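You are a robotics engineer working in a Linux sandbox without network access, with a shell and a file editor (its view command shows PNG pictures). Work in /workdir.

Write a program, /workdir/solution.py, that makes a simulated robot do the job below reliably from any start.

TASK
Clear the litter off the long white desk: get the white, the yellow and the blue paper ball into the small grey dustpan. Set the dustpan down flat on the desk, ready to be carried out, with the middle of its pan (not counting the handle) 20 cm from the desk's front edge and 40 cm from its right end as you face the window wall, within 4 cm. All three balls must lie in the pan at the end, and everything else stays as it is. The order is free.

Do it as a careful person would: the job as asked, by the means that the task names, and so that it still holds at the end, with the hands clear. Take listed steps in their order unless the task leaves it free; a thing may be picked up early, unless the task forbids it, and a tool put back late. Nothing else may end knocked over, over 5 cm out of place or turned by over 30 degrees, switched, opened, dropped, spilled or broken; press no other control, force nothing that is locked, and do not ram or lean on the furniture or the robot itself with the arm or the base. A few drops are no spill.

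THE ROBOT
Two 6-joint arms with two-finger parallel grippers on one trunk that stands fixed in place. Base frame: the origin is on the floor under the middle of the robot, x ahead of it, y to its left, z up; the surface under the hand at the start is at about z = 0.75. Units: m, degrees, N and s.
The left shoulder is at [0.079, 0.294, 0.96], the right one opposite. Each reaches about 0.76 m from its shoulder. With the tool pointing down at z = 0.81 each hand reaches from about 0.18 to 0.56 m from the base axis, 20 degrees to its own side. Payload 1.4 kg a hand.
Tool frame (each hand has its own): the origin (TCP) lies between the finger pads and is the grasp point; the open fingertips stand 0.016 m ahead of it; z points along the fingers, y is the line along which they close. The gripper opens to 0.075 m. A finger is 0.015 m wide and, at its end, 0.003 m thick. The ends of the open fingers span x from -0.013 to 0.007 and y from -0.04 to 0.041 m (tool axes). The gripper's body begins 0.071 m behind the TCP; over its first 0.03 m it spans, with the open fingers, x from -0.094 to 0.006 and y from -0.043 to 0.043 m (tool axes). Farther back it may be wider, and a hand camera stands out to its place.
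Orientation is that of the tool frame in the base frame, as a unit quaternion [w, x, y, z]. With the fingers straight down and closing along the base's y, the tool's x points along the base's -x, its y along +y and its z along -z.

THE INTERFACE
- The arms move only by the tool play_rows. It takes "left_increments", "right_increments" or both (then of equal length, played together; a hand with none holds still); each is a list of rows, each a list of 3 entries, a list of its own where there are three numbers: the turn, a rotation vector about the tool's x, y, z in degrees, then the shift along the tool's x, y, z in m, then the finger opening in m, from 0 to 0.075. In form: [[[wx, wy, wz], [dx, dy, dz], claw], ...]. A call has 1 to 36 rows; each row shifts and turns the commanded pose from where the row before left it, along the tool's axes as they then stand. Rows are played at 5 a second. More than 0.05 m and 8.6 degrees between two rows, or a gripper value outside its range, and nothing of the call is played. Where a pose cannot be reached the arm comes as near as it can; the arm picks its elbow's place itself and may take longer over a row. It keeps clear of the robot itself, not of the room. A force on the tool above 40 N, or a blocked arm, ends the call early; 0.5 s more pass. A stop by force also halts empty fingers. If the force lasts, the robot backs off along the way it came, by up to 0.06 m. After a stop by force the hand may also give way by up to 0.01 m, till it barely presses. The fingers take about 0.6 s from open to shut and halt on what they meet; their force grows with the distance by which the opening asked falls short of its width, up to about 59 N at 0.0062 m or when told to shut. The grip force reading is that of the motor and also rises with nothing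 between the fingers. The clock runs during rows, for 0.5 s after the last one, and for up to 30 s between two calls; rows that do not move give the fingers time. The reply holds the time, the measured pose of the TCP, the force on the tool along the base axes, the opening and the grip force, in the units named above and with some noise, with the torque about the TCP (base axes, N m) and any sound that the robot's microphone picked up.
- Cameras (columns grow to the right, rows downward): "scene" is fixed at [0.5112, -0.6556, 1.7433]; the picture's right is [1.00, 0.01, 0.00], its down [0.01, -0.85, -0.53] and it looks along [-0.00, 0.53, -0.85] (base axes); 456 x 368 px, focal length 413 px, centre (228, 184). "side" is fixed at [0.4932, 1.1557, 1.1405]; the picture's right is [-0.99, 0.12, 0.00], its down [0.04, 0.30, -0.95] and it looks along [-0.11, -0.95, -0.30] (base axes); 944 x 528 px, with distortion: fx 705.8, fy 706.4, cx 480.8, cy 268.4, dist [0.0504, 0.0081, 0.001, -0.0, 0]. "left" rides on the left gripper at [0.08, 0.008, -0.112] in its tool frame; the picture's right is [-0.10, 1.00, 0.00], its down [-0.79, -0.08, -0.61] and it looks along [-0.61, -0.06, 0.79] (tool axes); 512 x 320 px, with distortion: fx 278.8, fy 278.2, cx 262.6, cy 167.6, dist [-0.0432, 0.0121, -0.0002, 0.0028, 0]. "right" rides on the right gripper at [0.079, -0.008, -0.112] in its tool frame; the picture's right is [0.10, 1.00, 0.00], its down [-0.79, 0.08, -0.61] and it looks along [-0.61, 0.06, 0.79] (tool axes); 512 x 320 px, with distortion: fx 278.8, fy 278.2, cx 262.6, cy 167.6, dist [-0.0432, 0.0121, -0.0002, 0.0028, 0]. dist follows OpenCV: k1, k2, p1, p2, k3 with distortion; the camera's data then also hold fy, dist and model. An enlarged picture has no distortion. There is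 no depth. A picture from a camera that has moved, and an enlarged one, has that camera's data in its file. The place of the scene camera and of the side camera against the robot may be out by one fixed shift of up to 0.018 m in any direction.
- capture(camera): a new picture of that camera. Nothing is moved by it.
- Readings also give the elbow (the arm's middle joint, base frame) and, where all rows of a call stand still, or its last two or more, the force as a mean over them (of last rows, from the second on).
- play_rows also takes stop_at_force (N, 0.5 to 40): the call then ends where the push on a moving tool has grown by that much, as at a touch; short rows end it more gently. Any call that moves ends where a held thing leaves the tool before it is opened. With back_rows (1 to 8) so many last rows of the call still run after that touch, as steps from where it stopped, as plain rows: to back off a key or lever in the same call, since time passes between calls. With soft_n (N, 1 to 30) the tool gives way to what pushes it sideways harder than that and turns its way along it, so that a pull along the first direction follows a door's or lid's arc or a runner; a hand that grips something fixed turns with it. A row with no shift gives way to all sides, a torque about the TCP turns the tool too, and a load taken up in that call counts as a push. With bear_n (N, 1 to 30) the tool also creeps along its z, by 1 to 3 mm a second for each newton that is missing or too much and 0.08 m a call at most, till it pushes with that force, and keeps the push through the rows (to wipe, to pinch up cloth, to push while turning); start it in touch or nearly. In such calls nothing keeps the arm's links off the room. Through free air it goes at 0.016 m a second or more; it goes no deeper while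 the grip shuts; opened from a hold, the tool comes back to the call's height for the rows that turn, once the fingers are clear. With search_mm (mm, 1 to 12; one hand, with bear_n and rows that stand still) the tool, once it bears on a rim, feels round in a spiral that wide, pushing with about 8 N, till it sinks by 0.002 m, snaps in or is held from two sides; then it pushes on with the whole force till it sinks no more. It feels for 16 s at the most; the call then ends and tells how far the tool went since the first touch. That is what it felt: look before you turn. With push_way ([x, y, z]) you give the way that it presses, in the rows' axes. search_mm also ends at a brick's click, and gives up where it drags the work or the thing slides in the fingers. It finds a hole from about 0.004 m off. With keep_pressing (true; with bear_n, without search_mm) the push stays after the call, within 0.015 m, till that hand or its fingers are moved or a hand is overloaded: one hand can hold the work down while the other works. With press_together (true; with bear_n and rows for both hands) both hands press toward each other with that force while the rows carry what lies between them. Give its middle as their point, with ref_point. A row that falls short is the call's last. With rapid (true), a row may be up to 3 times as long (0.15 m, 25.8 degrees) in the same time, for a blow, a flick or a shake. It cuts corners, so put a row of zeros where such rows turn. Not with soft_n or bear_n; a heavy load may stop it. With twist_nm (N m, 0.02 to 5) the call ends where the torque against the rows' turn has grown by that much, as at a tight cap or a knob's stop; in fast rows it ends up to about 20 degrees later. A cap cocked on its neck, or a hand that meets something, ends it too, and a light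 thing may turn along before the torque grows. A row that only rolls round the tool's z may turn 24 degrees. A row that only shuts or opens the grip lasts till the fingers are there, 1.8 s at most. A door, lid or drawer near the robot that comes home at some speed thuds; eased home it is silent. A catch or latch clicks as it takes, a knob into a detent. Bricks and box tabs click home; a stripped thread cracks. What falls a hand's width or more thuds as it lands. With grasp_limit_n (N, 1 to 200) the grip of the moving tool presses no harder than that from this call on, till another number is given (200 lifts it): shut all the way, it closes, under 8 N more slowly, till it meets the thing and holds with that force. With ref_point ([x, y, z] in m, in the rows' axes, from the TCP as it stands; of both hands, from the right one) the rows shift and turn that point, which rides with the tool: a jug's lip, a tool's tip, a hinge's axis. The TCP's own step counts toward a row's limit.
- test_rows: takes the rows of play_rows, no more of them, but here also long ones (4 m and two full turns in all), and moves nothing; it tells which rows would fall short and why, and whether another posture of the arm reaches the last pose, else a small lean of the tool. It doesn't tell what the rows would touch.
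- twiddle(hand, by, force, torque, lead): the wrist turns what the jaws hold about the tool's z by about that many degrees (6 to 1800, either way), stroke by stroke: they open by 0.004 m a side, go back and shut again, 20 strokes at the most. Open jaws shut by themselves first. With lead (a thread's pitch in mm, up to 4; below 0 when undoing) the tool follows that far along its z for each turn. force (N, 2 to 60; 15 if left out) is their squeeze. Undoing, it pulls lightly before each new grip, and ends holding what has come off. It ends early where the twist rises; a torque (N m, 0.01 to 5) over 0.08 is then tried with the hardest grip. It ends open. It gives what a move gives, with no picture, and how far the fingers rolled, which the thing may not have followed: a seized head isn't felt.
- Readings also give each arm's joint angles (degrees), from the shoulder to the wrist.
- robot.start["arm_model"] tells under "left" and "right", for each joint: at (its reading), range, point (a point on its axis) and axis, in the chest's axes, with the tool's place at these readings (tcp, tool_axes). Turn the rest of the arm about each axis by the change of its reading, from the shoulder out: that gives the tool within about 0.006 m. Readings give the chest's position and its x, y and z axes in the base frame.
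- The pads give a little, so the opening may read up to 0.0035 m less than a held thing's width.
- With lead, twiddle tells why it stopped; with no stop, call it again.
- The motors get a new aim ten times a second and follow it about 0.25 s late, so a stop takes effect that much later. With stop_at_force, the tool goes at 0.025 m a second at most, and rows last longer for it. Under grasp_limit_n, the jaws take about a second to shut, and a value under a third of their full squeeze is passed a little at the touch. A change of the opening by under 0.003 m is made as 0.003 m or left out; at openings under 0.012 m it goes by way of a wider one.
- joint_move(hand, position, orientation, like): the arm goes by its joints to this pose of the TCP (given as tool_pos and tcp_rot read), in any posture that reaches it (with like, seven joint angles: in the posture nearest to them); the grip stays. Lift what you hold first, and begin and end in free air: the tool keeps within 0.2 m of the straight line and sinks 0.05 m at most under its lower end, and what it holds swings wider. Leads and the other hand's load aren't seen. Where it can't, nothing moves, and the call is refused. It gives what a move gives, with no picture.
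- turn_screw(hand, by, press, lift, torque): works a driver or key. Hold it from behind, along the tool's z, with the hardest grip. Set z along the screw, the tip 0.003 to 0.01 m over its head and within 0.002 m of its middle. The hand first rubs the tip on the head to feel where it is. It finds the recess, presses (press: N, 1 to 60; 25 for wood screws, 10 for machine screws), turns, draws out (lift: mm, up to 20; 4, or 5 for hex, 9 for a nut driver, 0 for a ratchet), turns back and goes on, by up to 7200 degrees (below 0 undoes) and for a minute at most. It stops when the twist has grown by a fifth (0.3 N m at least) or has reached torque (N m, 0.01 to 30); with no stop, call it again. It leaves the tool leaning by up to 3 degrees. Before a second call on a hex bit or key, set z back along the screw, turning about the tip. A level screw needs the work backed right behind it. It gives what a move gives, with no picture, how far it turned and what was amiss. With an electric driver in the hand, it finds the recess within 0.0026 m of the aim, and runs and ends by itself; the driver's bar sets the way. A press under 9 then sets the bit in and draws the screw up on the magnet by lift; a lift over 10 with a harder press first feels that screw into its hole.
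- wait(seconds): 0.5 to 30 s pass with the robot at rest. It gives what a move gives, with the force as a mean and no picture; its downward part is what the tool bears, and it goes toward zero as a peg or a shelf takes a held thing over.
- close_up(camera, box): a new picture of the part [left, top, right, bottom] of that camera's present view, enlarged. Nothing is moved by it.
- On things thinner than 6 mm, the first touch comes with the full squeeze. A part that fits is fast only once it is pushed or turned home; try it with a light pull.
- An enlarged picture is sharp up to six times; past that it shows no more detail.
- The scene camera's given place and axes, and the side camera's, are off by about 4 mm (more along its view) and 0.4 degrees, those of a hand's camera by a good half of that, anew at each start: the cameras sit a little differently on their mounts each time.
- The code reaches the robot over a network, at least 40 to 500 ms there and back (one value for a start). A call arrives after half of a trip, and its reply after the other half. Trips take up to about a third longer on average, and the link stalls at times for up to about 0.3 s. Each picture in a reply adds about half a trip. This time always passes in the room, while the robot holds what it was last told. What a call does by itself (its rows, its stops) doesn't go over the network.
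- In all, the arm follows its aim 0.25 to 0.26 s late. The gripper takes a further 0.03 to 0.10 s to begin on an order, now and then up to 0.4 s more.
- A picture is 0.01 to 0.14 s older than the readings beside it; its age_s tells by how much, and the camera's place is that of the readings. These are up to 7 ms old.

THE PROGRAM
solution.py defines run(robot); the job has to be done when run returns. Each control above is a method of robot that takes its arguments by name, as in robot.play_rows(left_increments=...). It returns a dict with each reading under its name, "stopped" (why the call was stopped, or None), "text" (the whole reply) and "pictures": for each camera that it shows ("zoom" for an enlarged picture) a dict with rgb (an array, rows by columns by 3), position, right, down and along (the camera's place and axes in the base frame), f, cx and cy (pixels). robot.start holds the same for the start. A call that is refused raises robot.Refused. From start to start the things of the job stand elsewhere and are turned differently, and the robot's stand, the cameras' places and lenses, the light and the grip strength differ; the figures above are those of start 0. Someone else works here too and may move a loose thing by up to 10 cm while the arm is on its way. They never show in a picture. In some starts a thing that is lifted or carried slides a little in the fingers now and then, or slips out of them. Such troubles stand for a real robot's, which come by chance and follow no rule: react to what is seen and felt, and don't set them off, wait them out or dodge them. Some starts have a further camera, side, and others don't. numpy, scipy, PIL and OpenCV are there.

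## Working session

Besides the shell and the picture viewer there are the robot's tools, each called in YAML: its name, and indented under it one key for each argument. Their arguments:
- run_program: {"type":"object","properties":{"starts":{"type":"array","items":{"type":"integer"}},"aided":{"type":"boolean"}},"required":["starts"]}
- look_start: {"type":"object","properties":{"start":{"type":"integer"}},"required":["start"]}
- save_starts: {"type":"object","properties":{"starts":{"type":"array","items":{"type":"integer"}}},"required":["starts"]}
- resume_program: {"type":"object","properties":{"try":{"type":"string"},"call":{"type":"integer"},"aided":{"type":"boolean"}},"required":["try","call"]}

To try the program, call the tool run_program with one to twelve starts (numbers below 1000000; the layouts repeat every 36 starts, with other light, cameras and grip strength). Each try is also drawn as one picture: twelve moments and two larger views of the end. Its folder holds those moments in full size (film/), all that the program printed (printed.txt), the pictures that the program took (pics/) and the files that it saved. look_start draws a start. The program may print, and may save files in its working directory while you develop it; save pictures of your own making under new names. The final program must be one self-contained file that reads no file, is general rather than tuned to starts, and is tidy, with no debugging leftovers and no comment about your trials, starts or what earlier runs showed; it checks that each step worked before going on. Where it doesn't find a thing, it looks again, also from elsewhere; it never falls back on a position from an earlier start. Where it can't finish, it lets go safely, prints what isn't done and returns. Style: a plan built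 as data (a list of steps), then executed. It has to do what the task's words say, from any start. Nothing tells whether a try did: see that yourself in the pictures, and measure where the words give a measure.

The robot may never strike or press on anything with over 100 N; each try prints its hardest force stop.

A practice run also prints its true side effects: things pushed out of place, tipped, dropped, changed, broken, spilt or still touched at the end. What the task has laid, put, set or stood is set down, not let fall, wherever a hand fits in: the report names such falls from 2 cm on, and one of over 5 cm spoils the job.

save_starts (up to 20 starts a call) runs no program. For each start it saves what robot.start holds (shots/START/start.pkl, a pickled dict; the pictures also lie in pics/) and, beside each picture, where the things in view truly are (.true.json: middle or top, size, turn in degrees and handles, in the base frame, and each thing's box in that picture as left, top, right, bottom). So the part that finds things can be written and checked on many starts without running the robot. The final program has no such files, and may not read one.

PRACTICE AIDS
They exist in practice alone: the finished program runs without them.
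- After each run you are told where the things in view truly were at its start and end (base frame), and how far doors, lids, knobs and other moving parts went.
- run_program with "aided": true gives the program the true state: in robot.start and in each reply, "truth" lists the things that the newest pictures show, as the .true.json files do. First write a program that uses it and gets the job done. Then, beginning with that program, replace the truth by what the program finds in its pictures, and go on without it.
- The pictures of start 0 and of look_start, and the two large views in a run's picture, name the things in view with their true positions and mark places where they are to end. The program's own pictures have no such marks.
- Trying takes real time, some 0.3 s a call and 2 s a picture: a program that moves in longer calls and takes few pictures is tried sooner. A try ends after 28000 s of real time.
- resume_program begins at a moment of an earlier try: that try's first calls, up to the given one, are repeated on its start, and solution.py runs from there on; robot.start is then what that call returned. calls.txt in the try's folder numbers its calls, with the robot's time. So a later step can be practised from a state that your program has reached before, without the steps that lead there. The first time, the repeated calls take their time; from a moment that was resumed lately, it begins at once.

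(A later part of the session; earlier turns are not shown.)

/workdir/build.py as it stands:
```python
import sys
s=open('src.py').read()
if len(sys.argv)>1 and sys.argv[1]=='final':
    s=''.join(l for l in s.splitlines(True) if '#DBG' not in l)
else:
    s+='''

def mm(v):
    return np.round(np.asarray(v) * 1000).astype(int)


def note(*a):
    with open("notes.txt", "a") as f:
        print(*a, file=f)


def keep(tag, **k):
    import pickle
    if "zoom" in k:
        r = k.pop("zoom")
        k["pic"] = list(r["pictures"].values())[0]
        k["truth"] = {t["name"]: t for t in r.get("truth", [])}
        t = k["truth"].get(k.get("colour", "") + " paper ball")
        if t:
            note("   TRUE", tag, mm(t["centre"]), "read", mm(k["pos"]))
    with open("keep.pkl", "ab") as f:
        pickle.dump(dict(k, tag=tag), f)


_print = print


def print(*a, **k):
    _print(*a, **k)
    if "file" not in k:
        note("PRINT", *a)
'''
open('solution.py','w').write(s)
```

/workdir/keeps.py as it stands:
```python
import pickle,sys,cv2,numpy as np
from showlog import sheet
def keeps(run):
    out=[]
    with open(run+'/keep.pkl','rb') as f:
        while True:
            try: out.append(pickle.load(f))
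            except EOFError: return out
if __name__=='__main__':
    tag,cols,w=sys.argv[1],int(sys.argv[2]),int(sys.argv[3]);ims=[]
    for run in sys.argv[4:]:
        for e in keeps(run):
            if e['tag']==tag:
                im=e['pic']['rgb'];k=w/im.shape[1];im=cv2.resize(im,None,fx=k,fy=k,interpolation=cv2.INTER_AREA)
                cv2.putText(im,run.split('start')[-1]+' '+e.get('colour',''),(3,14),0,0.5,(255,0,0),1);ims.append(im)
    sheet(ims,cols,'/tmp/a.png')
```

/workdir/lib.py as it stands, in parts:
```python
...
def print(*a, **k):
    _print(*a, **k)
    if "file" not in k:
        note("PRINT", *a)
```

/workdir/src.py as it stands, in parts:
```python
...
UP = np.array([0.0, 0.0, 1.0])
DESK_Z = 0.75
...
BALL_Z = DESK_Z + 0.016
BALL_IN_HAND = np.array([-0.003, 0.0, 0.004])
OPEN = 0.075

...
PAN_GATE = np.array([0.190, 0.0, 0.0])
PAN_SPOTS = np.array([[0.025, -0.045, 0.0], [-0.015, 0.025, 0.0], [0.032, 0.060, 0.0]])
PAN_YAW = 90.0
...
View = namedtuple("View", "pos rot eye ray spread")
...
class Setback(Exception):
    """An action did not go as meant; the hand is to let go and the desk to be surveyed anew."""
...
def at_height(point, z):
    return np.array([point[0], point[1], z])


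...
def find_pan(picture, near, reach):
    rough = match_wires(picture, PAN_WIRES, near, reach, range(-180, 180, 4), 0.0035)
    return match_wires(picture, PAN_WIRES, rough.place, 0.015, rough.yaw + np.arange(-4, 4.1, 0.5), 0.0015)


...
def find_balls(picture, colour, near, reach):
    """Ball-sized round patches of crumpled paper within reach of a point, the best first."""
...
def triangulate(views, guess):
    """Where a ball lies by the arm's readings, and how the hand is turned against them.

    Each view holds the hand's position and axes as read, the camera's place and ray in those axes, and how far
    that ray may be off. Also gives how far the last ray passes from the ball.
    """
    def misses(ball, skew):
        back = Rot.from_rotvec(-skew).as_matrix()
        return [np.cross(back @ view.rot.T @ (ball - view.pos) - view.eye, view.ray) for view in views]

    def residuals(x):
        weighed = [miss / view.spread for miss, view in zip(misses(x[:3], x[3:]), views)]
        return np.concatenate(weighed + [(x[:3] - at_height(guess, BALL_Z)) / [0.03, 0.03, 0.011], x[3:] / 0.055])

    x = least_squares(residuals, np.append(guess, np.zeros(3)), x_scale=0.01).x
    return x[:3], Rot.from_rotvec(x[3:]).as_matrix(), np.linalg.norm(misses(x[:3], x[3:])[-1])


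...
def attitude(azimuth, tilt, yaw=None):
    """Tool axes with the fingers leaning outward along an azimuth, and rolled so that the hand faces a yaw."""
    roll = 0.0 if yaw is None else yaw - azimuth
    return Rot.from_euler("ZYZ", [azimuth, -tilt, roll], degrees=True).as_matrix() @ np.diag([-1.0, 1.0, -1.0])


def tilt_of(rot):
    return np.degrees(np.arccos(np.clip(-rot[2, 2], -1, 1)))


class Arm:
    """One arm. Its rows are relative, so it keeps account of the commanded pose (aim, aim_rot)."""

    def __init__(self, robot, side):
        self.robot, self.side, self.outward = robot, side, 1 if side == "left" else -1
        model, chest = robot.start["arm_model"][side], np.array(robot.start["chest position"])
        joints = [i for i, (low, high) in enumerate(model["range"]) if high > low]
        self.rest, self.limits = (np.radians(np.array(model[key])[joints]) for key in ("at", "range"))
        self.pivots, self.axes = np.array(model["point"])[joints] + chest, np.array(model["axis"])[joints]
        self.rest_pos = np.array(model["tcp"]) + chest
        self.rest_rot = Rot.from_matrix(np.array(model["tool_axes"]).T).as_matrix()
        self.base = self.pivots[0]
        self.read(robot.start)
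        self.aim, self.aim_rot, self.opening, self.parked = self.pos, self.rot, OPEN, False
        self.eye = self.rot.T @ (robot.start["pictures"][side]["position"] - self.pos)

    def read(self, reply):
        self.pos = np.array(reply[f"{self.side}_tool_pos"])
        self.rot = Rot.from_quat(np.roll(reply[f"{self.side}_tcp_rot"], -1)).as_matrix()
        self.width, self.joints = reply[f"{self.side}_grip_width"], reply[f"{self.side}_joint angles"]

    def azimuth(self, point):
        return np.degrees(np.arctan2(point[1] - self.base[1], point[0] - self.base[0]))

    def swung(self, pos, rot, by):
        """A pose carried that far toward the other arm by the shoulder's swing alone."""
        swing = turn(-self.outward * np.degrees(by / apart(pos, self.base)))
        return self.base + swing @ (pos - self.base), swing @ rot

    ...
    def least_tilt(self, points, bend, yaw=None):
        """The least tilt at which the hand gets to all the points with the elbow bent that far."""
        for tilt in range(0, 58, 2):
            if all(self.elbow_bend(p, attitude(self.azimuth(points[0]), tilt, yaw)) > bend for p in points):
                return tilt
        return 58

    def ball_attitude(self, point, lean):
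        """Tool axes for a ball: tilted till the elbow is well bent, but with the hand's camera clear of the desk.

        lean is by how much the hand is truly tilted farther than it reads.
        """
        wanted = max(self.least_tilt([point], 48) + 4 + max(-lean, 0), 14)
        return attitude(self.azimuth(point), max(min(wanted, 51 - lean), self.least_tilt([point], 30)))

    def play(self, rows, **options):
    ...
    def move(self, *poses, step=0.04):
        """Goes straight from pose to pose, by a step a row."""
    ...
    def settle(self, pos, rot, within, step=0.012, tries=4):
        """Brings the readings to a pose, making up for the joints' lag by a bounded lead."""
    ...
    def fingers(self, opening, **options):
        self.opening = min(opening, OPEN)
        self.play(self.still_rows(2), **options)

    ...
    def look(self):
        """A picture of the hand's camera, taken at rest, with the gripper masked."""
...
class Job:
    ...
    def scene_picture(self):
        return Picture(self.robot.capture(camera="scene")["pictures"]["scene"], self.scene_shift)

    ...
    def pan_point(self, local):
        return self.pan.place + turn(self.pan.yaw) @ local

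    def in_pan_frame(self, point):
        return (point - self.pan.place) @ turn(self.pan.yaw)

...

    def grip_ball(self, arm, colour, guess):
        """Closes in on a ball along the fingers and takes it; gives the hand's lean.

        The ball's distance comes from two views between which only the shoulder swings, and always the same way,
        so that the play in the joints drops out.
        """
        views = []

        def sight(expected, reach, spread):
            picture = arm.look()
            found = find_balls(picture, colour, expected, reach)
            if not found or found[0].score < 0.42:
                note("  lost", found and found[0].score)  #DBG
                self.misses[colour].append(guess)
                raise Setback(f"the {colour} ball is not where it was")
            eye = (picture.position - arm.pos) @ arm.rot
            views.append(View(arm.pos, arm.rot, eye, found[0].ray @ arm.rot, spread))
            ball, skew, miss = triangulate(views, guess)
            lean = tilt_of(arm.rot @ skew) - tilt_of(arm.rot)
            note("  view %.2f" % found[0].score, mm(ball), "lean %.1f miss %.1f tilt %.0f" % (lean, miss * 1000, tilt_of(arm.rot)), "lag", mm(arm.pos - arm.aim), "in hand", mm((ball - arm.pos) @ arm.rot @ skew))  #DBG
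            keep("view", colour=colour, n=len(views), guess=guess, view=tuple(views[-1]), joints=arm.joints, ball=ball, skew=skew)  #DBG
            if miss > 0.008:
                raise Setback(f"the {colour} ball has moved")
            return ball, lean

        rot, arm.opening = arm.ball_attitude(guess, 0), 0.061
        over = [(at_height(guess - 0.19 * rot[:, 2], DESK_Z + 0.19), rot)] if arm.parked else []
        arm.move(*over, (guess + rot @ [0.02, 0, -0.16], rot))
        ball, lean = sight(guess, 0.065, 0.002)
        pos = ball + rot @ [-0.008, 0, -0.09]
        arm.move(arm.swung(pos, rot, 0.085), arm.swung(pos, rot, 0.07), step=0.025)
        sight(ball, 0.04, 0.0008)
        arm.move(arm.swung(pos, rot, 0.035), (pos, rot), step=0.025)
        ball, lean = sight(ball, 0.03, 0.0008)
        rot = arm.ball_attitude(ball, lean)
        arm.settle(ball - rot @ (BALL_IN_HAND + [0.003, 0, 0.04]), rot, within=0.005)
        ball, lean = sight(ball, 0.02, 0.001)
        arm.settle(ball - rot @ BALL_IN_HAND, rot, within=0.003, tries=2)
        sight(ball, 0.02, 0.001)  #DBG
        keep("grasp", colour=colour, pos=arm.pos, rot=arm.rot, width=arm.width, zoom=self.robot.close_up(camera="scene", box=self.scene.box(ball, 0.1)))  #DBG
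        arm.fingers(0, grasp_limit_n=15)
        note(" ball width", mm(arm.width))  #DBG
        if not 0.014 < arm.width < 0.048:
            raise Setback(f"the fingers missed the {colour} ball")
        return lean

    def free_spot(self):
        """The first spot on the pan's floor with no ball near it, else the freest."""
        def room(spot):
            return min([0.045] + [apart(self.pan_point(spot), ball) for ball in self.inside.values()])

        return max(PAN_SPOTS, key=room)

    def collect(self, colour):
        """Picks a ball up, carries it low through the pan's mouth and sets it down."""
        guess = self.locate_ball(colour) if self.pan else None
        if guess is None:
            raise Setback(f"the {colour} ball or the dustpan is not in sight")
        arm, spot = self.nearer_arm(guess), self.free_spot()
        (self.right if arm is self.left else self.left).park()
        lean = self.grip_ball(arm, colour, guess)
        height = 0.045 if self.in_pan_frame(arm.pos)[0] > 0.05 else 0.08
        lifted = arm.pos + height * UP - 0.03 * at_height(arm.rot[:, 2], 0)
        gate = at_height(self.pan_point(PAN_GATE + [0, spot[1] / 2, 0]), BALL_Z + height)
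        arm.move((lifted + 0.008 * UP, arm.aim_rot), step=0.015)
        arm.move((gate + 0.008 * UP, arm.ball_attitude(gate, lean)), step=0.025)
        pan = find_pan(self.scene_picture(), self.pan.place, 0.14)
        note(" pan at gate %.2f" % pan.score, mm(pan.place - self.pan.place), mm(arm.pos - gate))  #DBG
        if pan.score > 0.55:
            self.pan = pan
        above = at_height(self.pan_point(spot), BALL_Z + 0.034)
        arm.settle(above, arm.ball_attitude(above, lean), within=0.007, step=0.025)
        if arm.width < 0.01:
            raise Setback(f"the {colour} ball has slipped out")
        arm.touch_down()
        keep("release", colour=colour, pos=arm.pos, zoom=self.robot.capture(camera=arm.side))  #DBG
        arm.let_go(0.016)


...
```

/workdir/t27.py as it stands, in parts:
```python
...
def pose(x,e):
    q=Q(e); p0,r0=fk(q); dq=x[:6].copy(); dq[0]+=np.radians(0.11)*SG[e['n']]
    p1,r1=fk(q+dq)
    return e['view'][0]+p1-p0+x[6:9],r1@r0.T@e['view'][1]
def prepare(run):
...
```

```bash
cd /workdir; python - <<'E'
s=open('src.py').read()
def rep(a,b,n=1):
    global s
    assert s.count(a)==n,(a,s.count(a))
    s=s.replace(a,b)
rep('''    """Where a ball lies by the arm's readings, and how the hand is turned against them.

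    Each view holds the hand's position and axes as read, the camera's place and ray in those axes, and how far
    that ray may be off. Also gives how far the last ray passes from the ball.
    """
    def misses(ball, skew):
        back = Rot.from_rotvec(-skew).as_matrix()
        return [np.cross(back @ view.rot.T @ (ball - view.pos) - view.eye, view.ray) for view in views]
''','''    """Where a ball lies by the arm's readings, and how the hand is turned against them about a point in the forearm.

    Each view holds the hand's position and axes as read, the camera's place and ray in those axes, and how far
    that ray may be off. Also gives how far the last ray passes from the ball.
    """
    def misses(ball, skew):
        back, bend = Rot.from_rotvec(-skew).as_matrix(), np.cross(skew, [0, 0, SKEW_LEVER])
        ball = ball + views[-1].rot @ bend
        return [np.cross(back @ (view.rot.T @ (ball - view.pos) - bend) - view.eye, view.ray) for view in views]
''')
rep('''BALL_IN_HAND = np.array([-0.003, 0.0, 0.004])
''','''BALL_IN_HAND = np.array([0.0, 0.0, 0.0065])
SKEW_LEVER = 0.3
''')
rep('''[[0.025, -0.045, 0.0], [-0.015, 0.025, 0.0], [0.032, 0.060, 0.0]]''','''[[0.014, -0.046, 0.0], [-0.004, 0.012, 0.0], [0.020, 0.062, 0.0]]''')
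rep('''    def ball_attitude(self, point, lean):
        """Tool axes for a ball: tilted till the elbow is well bent, but with the hand's camera clear of the desk.

        lean is by how much the hand is truly tilted farther than it reads.
        """
        wanted = max(self.least_tilt([point], 48) + 4 + max(-lean, 0), 14)
        return attitude(self.azimuth(point), max(min(wanted, 51 - lean), self.least_tilt([point], 30)))
''','''    def ball_attitude(self, point):
        """Tool axes for a ball: tilted till the elbow is well bent, but with the hand's camera clear of the desk."""
        wanted = max(self.least_tilt([point], 48) + 4 + max(-self.lean, 0), 14)
        return attitude(self.azimuth(point), max(min(wanted, 50 - self.lean), self.least_tilt([point], 30)))
''')
rep('''        self.eye = self.rot.T''','''        self.lean = 0.0
        self.eye = self.rot.T''')
rep('''    """One arm. Its rows are relative, so it keeps account of the commanded pose (aim, aim_rot)."""
''','''    """One arm. Its rows are relative, so it keeps account of the commanded pose (aim, aim_rot).

    lean is by how many degrees the hand was last seen to be tilted farther than it reads.
    """
''')
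a=s.index("    def grip_ball(self"); b=s.index("    def free_spot(self")
s=s[:a]+'''    def grip_ball(self, arm, colour, guess):
        """Closes in on a ball along the fingers and takes it; gives its place by that arm's readings.

        The ball's distance comes from two views between which only the shoulder swings, and always the same way,
        so that the play in the joints drops out.
        """
        views = []

        def sight(expected, reach, spread):
            picture = arm.look()
            found = find_balls(picture, colour, expected, reach)
            if not found or found[0].score < 0.42:
                note("  lost", found and found[0].score)  #DBG
                self.misses[colour].append(guess)
                raise Setback(f"the {colour} ball is not where it was")
            eye = (picture.position - arm.pos) @ arm.rot
            views.append(View(arm.pos, arm.rot, eye, found[0].ray @ arm.rot, spread))
            ball, skew, miss = triangulate(views, guess)
            note("  view %.2f" % found[0].score, mm(ball), "lean %.1f miss %.1f tilt %.0f" % (tilt_of(arm.rot @ skew) - tilt_of(arm.rot), miss * 1000, tilt_of(arm.rot)), "lag", mm(arm.pos - arm.aim), "in hand", mm((ball - arm.pos) @ arm.rot @ skew))  #DBG
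            keep("view", colour=colour, n=len(views), guess=guess, view=tuple(views[-1]), joints=arm.joints, ball=ball, skew=skew)  #DBG
            if miss > 0.008:
                raise Setback(f"the {colour} ball has moved")
            if len(views) > 2:
                arm.lean = tilt_of(arm.rot @ skew) - tilt_of(arm.rot)
            return ball

        rot, arm.opening = arm.ball_attitude(guess), 0.061
        over = [(at_height(guess - 0.19 * rot[:, 2], DESK_Z + 0.19), rot)] if arm.parked else []
        arm.move(*over, (guess + rot @ [0.015, 0, -0.17], rot))
        ball = sight(guess, 0.065, 0.002)
        pos = ball + rot @ [-0.005, 0, -0.095]
        arm.move(arm.swung(pos, rot, 0.085), arm.swung(pos, rot, 0.07), step=0.025)
        sight(ball, 0.04, 0.0008)
        arm.move(arm.swung(pos, rot, 0.035), (pos, rot), step=0.025)
        ball = sight(ball, 0.03, 0.0008)
        rot = arm.ball_attitude(ball)
        arm.move((ball - 0.09 * rot[:, 2], rot), (ball - 0.048 * rot[:, 2] + 0.006 * UP, rot), step=0.012)
        ball = sight(ball, 0.02, 0.001)
        arm.settle(ball - rot @ BALL_IN_HAND, rot, within=0.003, tries=1)
        sight(ball, 0.02, 0.001)  #DBG
        keep("grasp", colour=colour, pos=arm.pos, rot=arm.rot, width=arm.width, zoom=self.robot.capture(camera=arm.side))  #DBG
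        arm.fingers(0, grasp_limit_n=15)
        note(" ball width", mm(arm.width))  #DBG
        if not 0.014 < arm.width < 0.048:
            raise Setback(f"the fingers missed the {colour} ball")
        return ball

'''+s[b:]
a=s.index("        lean = self.grip_ball("); b=s.index("        if arm.width < 0.01:")
s=s[:a]+'''        offset = self.grip_ball(arm, colour, guess) - guess
        height = 0.045 if self.in_pan_frame(guess)[0] > 0.05 else 0.08
        lifted = arm.pos + height * UP - 0.03 * at_height(arm.rot[:, 2], 0)
        gate = at_height(self.pan_point(PAN_GATE + [0, spot[1] / 2, 0]) + offset, lifted[2])
        arm.move((lifted, arm.aim_rot), step=0.015)
        arm.move((gate, arm.ball_attitude(gate)), step=0.025)
        pan = find_pan(self.scene_picture(), self.pan.place, 0.14)
        note(" pan at gate %.2f" % pan.score, mm(pan.place - self.pan.place), mm(arm.pos - gate), "offset", mm(offset))  #DBG
        if pan.score > 0.55:
            self.pan = pan
        above = at_height(self.pan_point(spot), BALL_Z + 0.034) + offset
        arm.settle(above, arm.ball_attitude(above), within=0.007, step=0.025)
'''+s[b:]
rep('''keep("release", colour=colour, pos=arm.pos,''','''keep("release", colour=colour, pos=arm.pos, rot=arm.rot, joints=arm.joints, spot=self.pan_point(spot),''')
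open('src.py','w').write(s)
E
python build.py; python -c "import solution"
```

```text
(no output)
```

run_program:
  starts: [28,32,1,30,10,15,19,34]
  aided: true

```text
start 28: the program ran to its end; ended at 256 s after 140 calls; force stops 0; side effects: none; picture: runs/017_start28/film.png
truly, at the start (base frame, m): white paper ball middle [0.532, 0.23, 0.766], turned 133.0 degrees; dustpan top [0.488, -0.175, 0.755], turned -13.0 degrees; yellow paper ball middle [0.586, 0.089, 0.766], turned -79.0 degrees; blue paper ball middle [0.7, 0.119, 0.766], turned 113.0 degrees; small dustpan middle [0.451, -0.167, 0.782], turned -13.0 degrees; long desk top top [0.57, 0.03, 0.75], turned -90.0 degrees; yellow dust cloth middle [0.565, 0.415, 0.751], its own corners [[0.461, 0.504, 0.751], [0.474, 0.317, 0.751], [0.66, 0.335, 0.758], [0.649, 0.519, 0.751]], 96% lying open; spray cleaner trigger middle [0.696, 0.378, 0.975], turned to -0.0 degrees (shut 0.0, open 20.0)
truly, at the end (base frame, m): white paper ball middle [0.453, -0.158, 0.77], turned 91.0 degrees; dustpan top [0.403, -0.174, 0.755], turned 91.0 degrees; yellow paper ball middle [0.405, -0.193, 0.769], turned -59.0 degrees; blue paper ball middle [0.339, -0.15, 0.77], turned 76.0 degrees; small dustpan middle [0.404, -0.211, 0.782], turned 91.0 degrees; long desk top top [0.57, 0.03, 0.75], turned -90.0 degrees; yellow dust cloth middle [0.565, 0.415, 0.751], its own corners [[0.461, 0.504, 0.751], [0.474, 0.317, 0.751], [0.66, 0.335, 0.758], [0.649, 0.519, 0.751]], 96% lying open
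truly, parts that move: spray cleaner trigger turns from 0 (shut) to 20 (open) degrees: -0 at the start, -0 to -0 on the way, -0 at the end; desk fan speed dial turns from 0 (shut) to 120 (open) degrees: 0 at the start, 0 to 0 on the way, 0 at the end; desk fan vanes turns from 0 (shut) to 180 (open) degrees: 0 at the start, 0 to 0 on the way, 0 at the end; blue chest top drawer slides from 0 (shut) to 280 (open) mm: 0 at the start, 0 to 0 on the way, 0 at the end
Setback: the fingers missed the yellow ball
Done.

start 32: the program ran to its end; ended at 201 s after 133 calls; force stops 0; side effects: none; picture: runs/017_start32/film.png
truly, at the start (base frame, m): white paper ball middle [0.587, 0.207, 0.766], turned 41.0 degrees; dustpan top [0.66, -0.142, 0.755], turned 90.0 degrees; yellow paper ball middle [0.656, 0.034, 0.766], turned 12.0 degrees; blue paper ball middle [0.721, 0.141, 0.766], turned -40.0 degrees; small dustpan middle [0.66, -0.18, 0.782], turned 90.0 degrees; long desk top top [0.62, 0.03, 0.75], turned -90.0 degrees; yellow dust cloth middle [0.615, 0.415, 0.751], its own corners [[0.511, 0.504, 0.751], [0.524, 0.317, 0.751], [0.71, 0.335, 0.758], [0.699, 0.519, 0.751]], 96% lying open
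truly, at the end (base frame, m): white paper ball middle [0.527, -0.193, 0.77], turned -35.0 degrees; dustpan top [0.462, -0.156, 0.755], turned 88.0 degrees; yellow paper ball middle [0.465, -0.176, 0.769], turned -33.0 degrees; blue paper ball middle [0.514, -0.157, 0.77], turned -69.0 degrees; small dustpan middle [0.461, -0.194, 0.782], turned 88.0 degrees; long desk top top [0.62, 0.03, 0.75], turned -90.0 degrees
truly, parts that move: desk fan speed dial turns from 0 (shut) to 120 (open) degrees: 0 at the start, 0 to 0 on the way, 0 at the end; desk fan vanes turns from 0 (shut) to 180 (open) degrees: 0 at the start, 0 to 0 on the way, 0 at the end; desk lamp switch slides from 0 (shut) to 2 (open) mm: -0 at the start, -0 to -0 on the way, -0 at the end; spray cleaner trigger turns from 0 (shut) to 20 (open) degrees: -0 at the start, -0 to -0 on the way, -0 at the end
Setback: the fingers missed the white ball
Setback: stopped in row 7 (left hand): the held thing left the tool; the commanded pose is now the measured one
Done.

start 1: the program ran to its end; ended at 159 s after 106 calls; force stops 0; side effects: none; picture: runs/017_start1/film.png
truly, at the start (base frame, m): white paper ball middle [0.474, 0.075, 0.766], turned -155.0 degrees; dustpan top [0.514, -0.251, 0.755], turned 106.0 degrees; yellow paper ball middle [0.658, 0.007, 0.766], turned 88.0 degrees; blue paper ball middle [0.526, 0.177, 0.766], turned -44.0 degrees; small dustpan middle [0.524, -0.288, 0.782], turned 106.0 degrees; long desk top top [0.57, -0.07, 0.75], turned -90.0 degrees; yellow dust cloth middle [0.565, 0.315, 0.751], its own corners [[0.461, 0.404, 0.751], [0.474, 0.217, 0.751], [0.66, 0.235, 0.758], [0.649, 0.419, 0.751]], 96% lying open; spray cleaner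 trigger middle [0.696, 0.277, 0.975], turned to -0.0 degrees (shut 0.0, open 20.0)
truly, at the end (base frame, m): white paper ball middle [0.471, -0.253, 0.77], turned -179.0 degrees; dustpan top [0.401, -0.256, 0.755], turned 92.0 degrees; yellow paper ball middle [0.351, -0.236, 0.77], turned 54.0 degrees; blue paper ball middle [0.42, -0.276, 0.768], turned -100.0 degrees; small dustpan middle [0.402, -0.294, 0.782], turned 92.0 degrees; long desk top top [0.57, -0.07, 0.75], turned -90.0 degrees; yellow dust cloth middle [0.565, 0.315, 0.751], its own corners [[0.461, 0.404, 0.751], [0.474, 0.217, 0.751], [0.66, 0.235, 0.758], [0.649, 0.419, 0.751]], 96% lying open
truly, parts that move: spray cleaner trigger turns from 0 (shut) to 20 (open) degrees: -0 at the start, -0 to -0 on the way, -0 at the end; desk fan speed dial turns from 0 (shut) to 120 (open) degrees: 0 at the start, 0 to 0 on the way, 0 at the end; desk fan vanes turns from 0 (shut) to 180 (open) degrees: 0 at the start, 0 to 0 on the way, 0 at the end; desk lamp switch slides from 0 (shut) to 2 (open) mm: -0 at the start, -0 to -0 on the way, -0 at the end
Done.

start 30: the program ran to its end; ended at 174 s after 112 calls; force stops 0; side effects: none; picture: runs/017_start30/film.png
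truly, at the start (base frame, m): white paper ball middle [0.532, 0.206, 0.766], turned -4.0 degrees; dustpan top [0.616, -0.077, 0.755], turned -7.0 degrees; yellow paper ball middle [0.705, 0.158, 0.766], turned -46.0 degrees; blue paper ball middle [0.619, 0.333, 0.766], turned 94.0 degrees; small dustpan middle [0.579, -0.073, 0.782], turned -7.0 degrees; long desk top top [0.62, 0.08, 0.75], turned -90.0 degrees
truly, at the end (base frame, m): white paper ball middle [0.489, -0.119, 0.769], turned -40.0 degrees; dustpan top [0.439, -0.108, 0.755], turned 91.0 degrees; yellow paper ball middle [0.368, -0.088, 0.77], turned -89.0 degrees; blue paper ball middle [0.426, -0.127, 0.769], turned 39.0 degrees; small dustpan middle [0.44, -0.146, 0.782], turned 91.0 degrees; long desk top top [0.62, 0.08, 0.75], turned -90.0 degrees; yellow dust cloth middle [0.615, 0.465, 0.751], its own corners [[0.511, 0.554, 0.751], [0.524, 0.367, 0.751], [0.71, 0.385, 0.758], [0.699, 0.569, 0.751]], 96% lying open
truly, parts that move: desk lamp switch slides from 0 (shut) to 2 (open) mm: -0 at the start, -0 to -0 on the way, -0 at the end; desk fan speed dial turns from 0 (shut) to 120 (open) degrees: 0 at the start, 0 to 0 on the way, 0 at the end; desk fan vanes turns from 0 (shut) to 180 (open) degrees: 0 at the start, 0 to 0 on the way, 0 at the end; spray cleaner trigger turns from 0 (shut) to 20 (open) degrees: -0 at the start, -0 to -0 on the way, -0 at the end
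Done.

start 10: the program ran to its end; ended at 188 s after 112 calls; force stops 0; side effects: none; picture: runs/017_start10/film.png
truly, at the start (base frame, m): white paper ball middle [0.496, 0.05, 0.766], turned -55.0 degrees; dustpan top [0.481, -0.232, 0.755], turned -8.0 degrees; yellow paper ball middle [0.644, 0.005, 0.766], turned -46.0 degrees; blue paper ball middle [0.562, 0.187, 0.766], turned -31.0 degrees; small dustpan middle [0.444, -0.227, 0.782], turned -8.0 degrees; long desk top top [0.57, -0.02, 0.75], turned -90.0 degrees; yellow dust cloth middle [0.565, 0.365, 0.751], its own corners [[0.461, 0.454, 0.751], [0.474, 0.267, 0.751], [0.66, 0.285, 0.758], [0.649, 0.469, 0.751]], 96% lying open; spray cleaner trigger middle [0.696, 0.327, 0.975], turned to -0.0 degrees (shut 0.0, open 20.0)
truly, at the end (base frame, m): white paper ball middle [0.445, -0.213, 0.769], turned -81.0 degrees; dustpan top [0.395, -0.206, 0.755], turned 91.0 degrees; yellow paper ball middle [0.321, -0.193, 0.77], turned -85.0 degrees; blue paper ball middle [0.394, -0.236, 0.768], turned -61.0 degrees; small dustpan middle [0.396, -0.243, 0.782], turned 91.0 degrees; long desk top top [0.57, -0.02, 0.75], turned -90.0 degrees; yellow dust cloth middle [0.565, 0.365, 0.751], its own corners [[0.461, 0.454, 0.751], [0.474, 0.267, 0.751], [0.66, 0.285, 0.758], [0.649, 0.469, 0.751]], 96% lying open
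truly, parts that move: spray cleaner trigger turns from 0 (shut) to 20 (open) degrees: -0 at the start, -0 to -0 on the way, -0 at the end; desk fan speed dial turns from 0 (shut) to 120 (open) degrees: 0 at the start, 0 to 0 on the way, 0 at the end; desk fan vanes turns from 0 (shut) to 180 (open) degrees: 0 at the start, 0 to 0 on the way, 0 at the end
Done.

start 15: the program ran to its end; ended at 189 s after 110 calls; force stops 0; side effects: none; picture: runs/017_start15/film.png
truly, at the start (base frame, m): white paper ball middle [0.557, 0.073, 0.766], turned 162.0 degrees; dustpan top [0.543, -0.215, 0.755], turned 2.0 degrees; yellow paper ball middle [0.626, -0.005, 0.766], turned 68.0 degrees; blue paper ball middle [0.667, 0.058, 0.766], turned -88.0 degrees; small dustpan middle [0.505, -0.217, 0.782], turned 2.0 degrees; long desk top top [0.62, -0.02, 0.75], turned -90.0 degrees; yellow dust cloth middle [0.615, 0.365, 0.751], its own corners [[0.511, 0.454, 0.751], [0.524, 0.267, 0.751], [0.71, 0.285, 0.758], [0.699, 0.469, 0.751]], 96% lying open
truly, at the end (base frame, m): white paper ball middle [0.501, -0.183, 0.77], turned 147.0 degrees; dustpan top [0.448, -0.194, 0.755], turned 89.0 degrees; yellow paper ball middle [0.435, -0.207, 0.77], turned 51.0 degrees; blue paper ball middle [0.391, -0.176, 0.77], turned -120.0 degrees; small dustpan middle [0.447, -0.231, 0.782], turned 89.0 degrees; long desk top top [0.62, -0.02, 0.75], turned -90.0 degrees
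truly, parts that move: desk fan speed dial turns from 0 (shut) to 120 (open) degrees: 0 at the start, 0 to 0 on the way, 0 at the end; desk fan vanes turns from 0 (shut) to 180 (open) degrees: 0 at the start, 0 to 0 on the way, 0 at the end; spray cleaner trigger turns from 0 (shut) to 20 (open) degrees: -0 at the start, -0 to -0 on the way, -0 at the end; desk lamp switch slides from 0 (shut) to 2 (open) mm: -0 at the start, -0 to -0 on the way, -0 at the end
Done.

start 19: the program ran to its end; ended at 203 s after 110 calls; force stops 0; side effects: none; picture: runs/017_start19/film.png
truly, at the start (base frame, m): white paper ball middle [0.482, 0.153, 0.766], turned 20.0 degrees; dustpan top [0.521, -0.181, 0.755], turned 6.0 degrees; yellow paper ball middle [0.545, 0.025, 0.766], turned -130.0 degrees; blue paper ball middle [0.676, 0.096, 0.766], turned -17.0 degrees; small dustpan middle [0.483, -0.185, 0.782], turned 6.0 degrees; long desk top top [0.57, -0.02, 0.75], turned -90.0 degrees; yellow dust cloth middle [0.565, 0.365, 0.751], its own corners [[0.461, 0.454, 0.751], [0.474, 0.267, 0.751], [0.66, 0.285, 0.758], [0.649, 0.469, 0.751]], 96% lying open; spray cleaner trigger middle [0.696, 0.327, 0.975], turned to -0.0 degrees (shut 0.0, open 20.0)
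truly, at the end (base frame, m): white paper ball middle [0.445, -0.199, 0.772], turned -32.0 degrees; dustpan top [0.39, -0.208, 0.755], turned 90.0 degrees; yellow paper ball middle [0.393, -0.229, 0.769], turned -171.0 degrees; blue paper ball middle [0.344, -0.195, 0.768], turned -68.0 degrees; small dustpan middle [0.39, -0.245, 0.782], turned 90.0 degrees; long desk top top [0.57, -0.02, 0.75], turned -90.0 degrees; yellow dust cloth middle [0.565, 0.365, 0.751], its own corners [[0.461, 0.454, 0.751], [0.474, 0.267, 0.751], [0.66, 0.285, 0.758], [0.649, 0.469, 0.751]], 96% lying open
truly, parts that move: spray cleaner trigger turns from 0 (shut) to 20 (open) degrees: -0 at the start, -0 to -0 on the way, -0 at the end; desk fan speed dial turns from 0 (shut) to 120 (open) degrees: 0 at the start, 0 to 0 on the way, 0 at the end; desk fan vanes turns from 0 (shut) to 180 (open) degrees: 0 at the start, 0 to 0 on the way, 0 at the end; desk lamp switch slides from 0 (shut) to 2 (open) mm: -0 at the start, -0 to -0 on the way, -0 at the end
Done.

start 34: the program ran to its end; ended at 212 s after 140 calls; force stops 0; side effects: none; picture: runs/017_start34/film.png
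truly, at the start (base frame, m): white paper ball middle [0.529, 0.158, 0.766], turned 57.0 degrees; dustpan top [0.565, -0.087, 0.755], turned 1.0 degrees; yellow paper ball middle [0.664, 0.09, 0.766], turned -80.0 degrees; blue paper ball middle [0.659, 0.167, 0.766], turned 101.0 degrees; small dustpan middle [0.527, -0.087, 0.782], turned 1.0 degrees; long desk top top [0.57, 0.03, 0.75], turned -90.0 degrees; sponge middle [0.66, 0.26, 0.766]; yellow dust cloth middle [0.565, 0.415, 0.751], its own corners [[0.461, 0.504, 0.751], [0.474, 0.317, 0.751], [0.66, 0.335, 0.758], [0.649, 0.519, 0.751]], 96% lying open; spray cleaner trigger middle [0.696, 0.377, 0.975], turned to -0.0 degrees (shut 0.0, open 20.0); spray cleaner middle [0.73, 0.365, 0.885], turned -20.0 degrees; lid middle [0.79, 0.23, 0.96], turned -90.0 degrees
truly, at the end (base frame, m): white paper ball middle [0.412, -0.118, 0.771], turned 41.0 degrees; dustpan top [0.392, -0.16, 0.755], turned 91.0 degrees; yellow paper ball middle [0.315, -0.123, 0.77], turned -31.0 degrees; blue paper ball middle [0.386, -0.156, 0.768], turned 22.0 degrees; small dustpan middle [0.393, -0.198, 0.782], turned 91.0 degrees; long desk top top [0.57, 0.03, 0.75], turned -90.0 degrees; yellow dust cloth middle [0.565, 0.415, 0.751], its own corners [[0.461, 0.504, 0.751], [0.474, 0.317, 0.751], [0.66, 0.335, 0.758], [0.649, 0.519, 0.751]], 96% lying open
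truly, parts that move: spray cleaner trigger turns from 0 (shut) to 20 (open) degrees: -0 at the start, -0 to -0 on the way, -0 at the end; desk lamp switch slides from 0 (shut) to 2 (open) mm: -0 at the start, -0 to -0 on the way, -0 at the end; desk fan speed dial turns from 0 (shut) to 120 (open) degrees: 0 at the start, 0 to 0 on the way, 0 at the end; desk fan vanes turns from 0 (shut) to 180 (open) degrees: 0 at the start, 0 to 0 on the way, 0 at the end
Setback: the fingers missed the blue ball
Setback: stopped in row 10 (left hand): the held thing left the tool; the commanded pose is now the measured one
Done.
```

```bash
cd /workdir; cp solution.py lib.py; cat > t30.py <<'E'
import sys,numpy as np
from t27 import *
for run in sys.argv[1:]:
    G,x,rms=prepare(run)
    print(run,'rms %.2f'%rms,'dq',np.degrees(x[:6]))
    W=[l.split()[-1] for l in open(run+'/notes.txt') if 'ball width' in l]
    S=[l.strip() for a,l in zip(open(run+'/notes.txt').readlines(),open(run+'/notes.txt').readlines()[1:]) if 'settle' in l and ' view' in a]
    for k,(g,t) in enumerate(G):
        e=g[4]; est=(g[3]['ball']-e['view'][0])@e['view'][1]@g[3]['skew']
        pos,rot=pose(x,e)
        print('  ',e['colour'][:3],'tilt %.0f'%tilt_of(rot),'true ih',e['true_ih']*1000,'est',est*1000,'above %.1f'%((pos-t)[2]*1000),'lean %.1f est %.1f'%(e['true_lean'],tilt_of(e['view'][1]@g[3]['skew'])-tilt_of(e['view'][1])),S[k] if len(S)==len(G) else '',W[k] if len(W)==len(G) else '')
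E
python t30.py runs/017_start{28,32,1,30,10,15,19,34}
```

```text
runs/017_start28 rms 1.18 dq [-1.1  0.4  2.1  2.6 -4.1  3. ]
   whi tilt 10 true ih [ 1.8 -1.3  5.1] est [ 1.9 -0.2 10.4] above 5.2 lean -4.3 est -3.7 settle [2 1 4] [ 1 -1 -3] [54. 74. 38.] 35
   yel tilt 30 true ih [ 7.7 -4.4  3.1] est [2.2 0.3 8.6] above 6.1 lean -5.0 est -3.1 settle [1 0 3] [ 1  0 -4] [57. 71. 17.] 0
   yel tilt 16 true ih [-3.1 -0.9 12.8] est [-0.8  0.1  7.1] above 11.3 lean -4.7 est -3.7 settle [0 0 1] [ 1 -2 -2] [54. 72. 33.] 28
   blu tilt 49 true ih [ 6.1 -0.8 -0.1] est [ 1.7 -0.2  7.2] above 4.4 lean -5.0 est -3.5 settle [1 0 2] [-1  1 -5] [68. 58.  0.] 27
runs/017_start32 rms 1.16 dq [ 1.2 -0.7  1.2 -5.1  1.4  4.4]
   whi tilt 25 true ih [2.9 3.3 5.4] est [2.  0.7 7.2] above 6.1 lean 4.6 est 3.6 settle [ 1 -1  1] [ 4  0 -3] [62. 59. 39.] 0
   whi tilt 19 true ih [-7.5 -0.4 14.9] est [-0.1  0.6  4.8] above 11.6 lean 4.7 est 2.4 settle [ 0 -1 -2] [-1  2 -7] [54. 73. 39.] 35
   yel tilt 51 true ih [2.9 1.  3.1] est [0.4 0.6 6.1] above 4.2 lean 4.6 est 4.6 settle [ 0 -1  0] [ 0  2 -5] [73. 50. 10.] 30
   blu tilt 56 true ih [ 9.9 -0.8  4.5] est [8.5 0.7 5.4] above 10.6 lean 4.6 est 4.2 settle [ 5 -1  6] [ 0  2 -6] [80. 38. 11.] 28
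runs/017_start1 rms 0.65 dq [-0.7  1.4 -1.6  3.4 -0.   1.6]
   whi tilt 11 true ih [-2.7 -0.6  5.9] est [-2.8  0.4  6.8] above 5.2 lean -3.1 est -2.6 settle [-2  1  0] [ 0  0 -5] [51. 78. 37.] 35
   blu tilt 11 true ih [-2.6 -0.   7.6] est [-1.3  0.3  5.1] above 7.0 lean -3.1 est -2.3 settle [-1  0 -2] [ 1  2 -4] [53. 74. 39.] 26
   yel tilt 49 true ih [ 0.2 -2.3  7.4] est [ 0.4 -0.5  5.8] above 5.0 lean -3.1 est -1.6 settle [1 0 0] [-1  2 -8] [67. 60.  1.] 34
runs/017_start30 rms 1.08 dq [ 0.7 -0.1 -1.6 -0.  -0.2  3. ]
   whi tilt 16 true ih [-3.4  2.3 18.6] est [2.9 0.7 8.1] above 16.9 lean 1.7 est 0.4 settle [ 2 -1  2] [ 0  0 -5] [49. 79. 37.] 25
   blu tilt 28 true ih [ 0.7  1.4 11.2] est [ 1.4 -0.3  7.8] above 10.3 lean 1.7 est 0.8 settle [1 1 2] [ 2  0 -2] [59. 64. 31.] 29
   yel tilt 51 true ih [ 0.3 -2.1  6.6] est [ 1.5 -0.2  5.9] above 4.3 lean 1.7 est 1.2 settle [1 0 1] [ 0  1 -6] [69. 58.  4.] 27
runs/017_start10 rms 0.66 dq [ 0.6  1.4 -1.6 -1.1  1.4  2.1]
   whi tilt 15 true ih [-4.9  0.5  6.5] est [-3.  -0.9  5.5] above 5.0 lean 1.3 est 1.8 settle [-2  2 -2] [ 0  1 -7] [57. 68. 41.] 33
   blu tilt 15 true ih [-1.  -1.2 11. ] est [ 0.5 -1.6  8. ] above 10.4 lean 1.3 est 1.7 settle [0 1 1] [ 3  2 -3] [61. 60. 46.] 27
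   yel tilt 50 true ih [-1.9 -1.4 11.9] est [ 0.6 -0.4  7.7] above 6.1 lean 1.3 est 2.0 settle [-1  1  1] [-2  2 -5] [66. 63.  2.] 28
runs/017_start15 rms 0.44 dq [ 0.7  1.6 -0.5 -0.8  1.4  2.5]
   whi tilt 24 true ih [ 0.5 -0.3  5.7] est [ 0.6 -0.1  6.5] above 5.4 lean -0.2 est 1.0  
   blu tilt 50 true ih [-1.2 -0.4  9.1] est [0.5 0.4 6.3] above 5.0 lean -0.2 est 0.9  
runs/017_start19 rms 0.55 dq [ 1.   1.3 -1.   2.  -0.5 -4.9]
   whi tilt 12 true ih [-2.6 -1.6 11.5] est [ 0.6 -0.4  7. ] above 10.7 lean -2.3 est -2.0 settle [1 0 1] [ 0  1 -6] [46. 88. 32.] 26
   yel tilt 27 true ih [-1.4 -2.4 13.1] est [ 0.3 -0.3  7.6] above 11.2 lean -2.3 est -1.2 settle [0 0 1] [ 3  1 -3] [58. 67. 26.] 29
   blu tilt 49 true ih [ 0.9 -1.5  6.4] est [ 1.2 -0.2  6.4] above 4.9 lean -2.3 est -1.0 settle [1 0 1] [ 0  2 -6] [65. 65. -2.] 26
runs/017_start34 rms 0.68 dq [ 0.5  3.  -0.9 -1.1  0.8 -0.7]
   whi tilt 13 true ih [-1.9 -0.8  9.9] est [0.7 0.3 8.4] above 9.2 lean -1.0 est 1.0 settle [ 0 -1  2] [ 2  1 -4] [57. 68. 41.] 31
   blu tilt 42 true ih [6.9 0.7 6.6] est [7.5 0.5 7.3] above 9.5 lean -1.0 est 1.5 settle [ 4 -2  6] [ 2  1 -5] [64. 63. 10.] 0
   blu tilt 35 true ih [2.6 0.3 7. ] est [3.1 0.9 6.7] above 7.2 lean -1.0 est 1.7 settle [ 2 -1  2] [ 2  1 -4] [64. 61. 19.] 28
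   yel tilt 48 true ih [ 1.9 -2.7  6.7] est [ 1.9 -0.3  5.9] above 6.0 lean -1.0 est 1.9 settle [1 0 1] [ 1  0 -5] [67. 62.  3.] 32
```

```bash
cd /workdir; for s in 28 32 1 30 10 15 19 34; do echo "#### $s"; grep -e "pan at gate" -e "down" -e "TRUE rel" -e PRINT -e moving -e "reach" runs/017_start$s/notes.txt | tr -s ' ' | cut -c1-80 | awk '/pan at/{printf "\n"}{printf "%s |",$0}' | sed 's/pan at gate//; s/TRUE release//'; echo; done
```

```text
#### 28
 reach ['row 1 (row 1: joint 4 at its end (1 is at the shoulder); short by 0.018 | down [ 7 2 -7] 44 |
  0.84 [0 0 0] [2 0 5] offset [ -6 -17 -5] | down [ 4 -6 -6] 39 |  [ 452 -158 770] read [ 447 -179 790] |PRINT Setback: the fingers missed the yellow ball |
  0.85 [-2 0 0] [ 0 0 -6] offset [ -8 -20 8] | down [ 2 -4 -11] 46 |  [ 399 -188 774] read [ 387 -204 796] |
  0.82 [0 0 0] [-1 4 -7] offset [ -5 -22 13] | down [ 2 -4 -20] 40 | down [ 1 -2 -3] 37 |  [ 343 -156 773] read [ 337 -182 788] |PRINT Done. |
#### 32
 reach ['row 1 (row 1: joint 4 at its end (1 is at the shoulder); short by 0.012 | down [ 4 3 -10] 34 |PRINT Setback: the fingers missed the white ball |
  0.48 [0 0 0] [0 1 4] offset [-11 4 4] | down [ 3 -3 -24] 29 |PRINT Setback: stopped in row 7 (left hand): the held thing left the tool; the c | down [ 8 -10 -6] 7 |
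  0.45 [ 2 -4 0] [-2 2 -8] offset [ 11 4 -14] | down [ 4 -5 -20] 15 | down [ 5 -5 -1] 13 |  [ 466 -177 770] read [ 470 -162 764] |
  0.44 [ 0 -5 0] [-1 4 -5] offset [ 5 5 -15] | down [ 2 -3 -24] 17 | down [ 4 -4 -7] 10 |  [ 515 -158 770] read [ 520 -146 760] |PRINT Done. |
#### 1
 reach ['row 1 (row 1: joint 4 at its end (1 is at the shoulder); short by 0.011 | down [ 7 0 -5] 41 |
  0.62 [0 4 0] [1 0 5] offset [ 3 -11 1] | down [ 4 -7 -5] 45 |  [ 459 -244 774] read [ 451 -249 796] |
  0.64 [2 5 0] [3 2 4] offset [ 2 -5 5] | down [ 3 -6 -12] 43 |  [ 400 -255 773] read [ 390 -262 793] |
  0.72 [0 3 0] [3 2 2] offset [ 0 -4 12] | down [ 2 -5 -23] 42 | down [ 3 -5 -1] 41 |  [ 352 -240 772] read [ 338 -245 791] |PRINT Done. |
#### 30
 reach ['row 1 (row 1: joint 4 at its end (1 is at the shoulder); short by 0.022 | down [ 2 0 -6] 44 |
  0.57 [1 2 0] [-1 1 -5] offset [-12 2 11] | down [ 2 -2 -22] 34 | down [ 2 -2 -1] 33 |  [ 485 -111 772] read [471 -98 783] |
  0.61 [2 0 0] [-2 2 -5] offset [-6 0 4] | down [ 1 -2 -25] 33 | down [ 2 -2 0] 33 |  [ 426 -127 769] read [ 422 -122 783] |
  0.59 [-1 0 0] [ 2 0 -4] offset [-2 7 -2] | down [ 3 -3 -12] 36 | down [ 0 -1 0] 36 |  [373 -98 775] read [374 -90 786] |PRINT Done. |
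#### 10
 down [ 3 1 -8] 37 |
  0.62 [0 0 0] [-2 3 -6] offset [-3 0 -3] | down [ -1 0 -33] 19 | down [ 5 -6 -3] 16 |  [ 443 -206 772] read [ 440 -197 766] |
  0.60 [ 0 -2 0] [-1 -1 -1] offset [-7 -3 -1] | down [ 2 -6 -23] 24 | down [ 3 -4 -1] 23 |  [ 379 -229 772] read [ 380 -218 773] |
  0.63 [ 0 -2 0] [ 2 1 -6] offset [-5 4 -6] | down [ 0 -1 -16] 33 | down [ 0 -1 -1] 33 |  [ 325 -199 774] read [ 328 -184 783] |PRINT Done. |
#### 15
 down [ 3 0 -8] 35 |
  0.48 [-2 -5 0] [ 1 -1 4] offset [ 8 -5 -4] | down [ 3 -4 -17] 30 | down [ 4 -4 -5] 25 |  [ 501 -183 772] read [ 504 -188 775] |
  0.58 [ 0 -6 0] [ 0 -2 -2] offset [12 -7 -9] | down [ 5 1 -14] 25 | down [0 0 0] 25 |  [ 449 -203 774] read [ 448 -205 775] |
  0.59 [-2 -2 0] [ 0 3 -3] offset [ 7 -1 -3] | down [ 0 -1 -23] 29 | down [ 1 -2 -1] 28 |  [ 393 -182 770] read [ 390 -179 778] |PRINT Done. |
#### 19
 reach ['row 1 (row 1: joint 4 at its end (1 is at the shoulder); short by 0.006 | down [ 2 0 -8] 40 |
  0.53 [ 0 -3 0] [ 1 -1 3] offset [ 6 -11 0] | down [ 3 -5 -18] 34 | down [ 3 -4 0] 34 |  [ 446 -195 774] read [ 439 -208 784] |
  0.60 [2 0 0] [ 1 1 -6] offset [ 6 -9 4] | down [ 3 -6 -17] 36 | down [ 2 -4 0] 36 |  [ 394 -226 770] read [ 382 -230 786] |
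  0.63 [ 0 -2 0] [3 1 2] offset [ 7 -11 3] | down [ 2 -5 -24] 33 | down [ 0 -2 -1] 32 |  [ 338 -199 771] read [ 329 -206 782] |PRINT Done. |
#### 34
 down [ 1 2 -7] 45 |
  0.79 [ 0 -1 0] [-3 0 -6] offset [ 5 9 -7] | down [ 1 -3 -22] 24 | down [ 2 -3 -3] 21 |  [ 445 -131 777] read [ 452 -140 771] |PRINT Setback: the fingers missed the blue ball |
  0.81 [ 0 -1 0] [ 1 0 -3] offset [ 7 5 -6] | down [ 0 -3 -22] 24 | down [ 2 -2 -1] 23 |  [ 390 -156 769] read [ 393 -161 774] |
  0.80 [ 0 -1 0] [ 1 2 -5] offset [ 9 4 -4] |PRINT Setback: stopped in row 10 (left hand): the held thing left the tool; the  | down [ 1 -3 -1] 23 |PRINT Done. |
```

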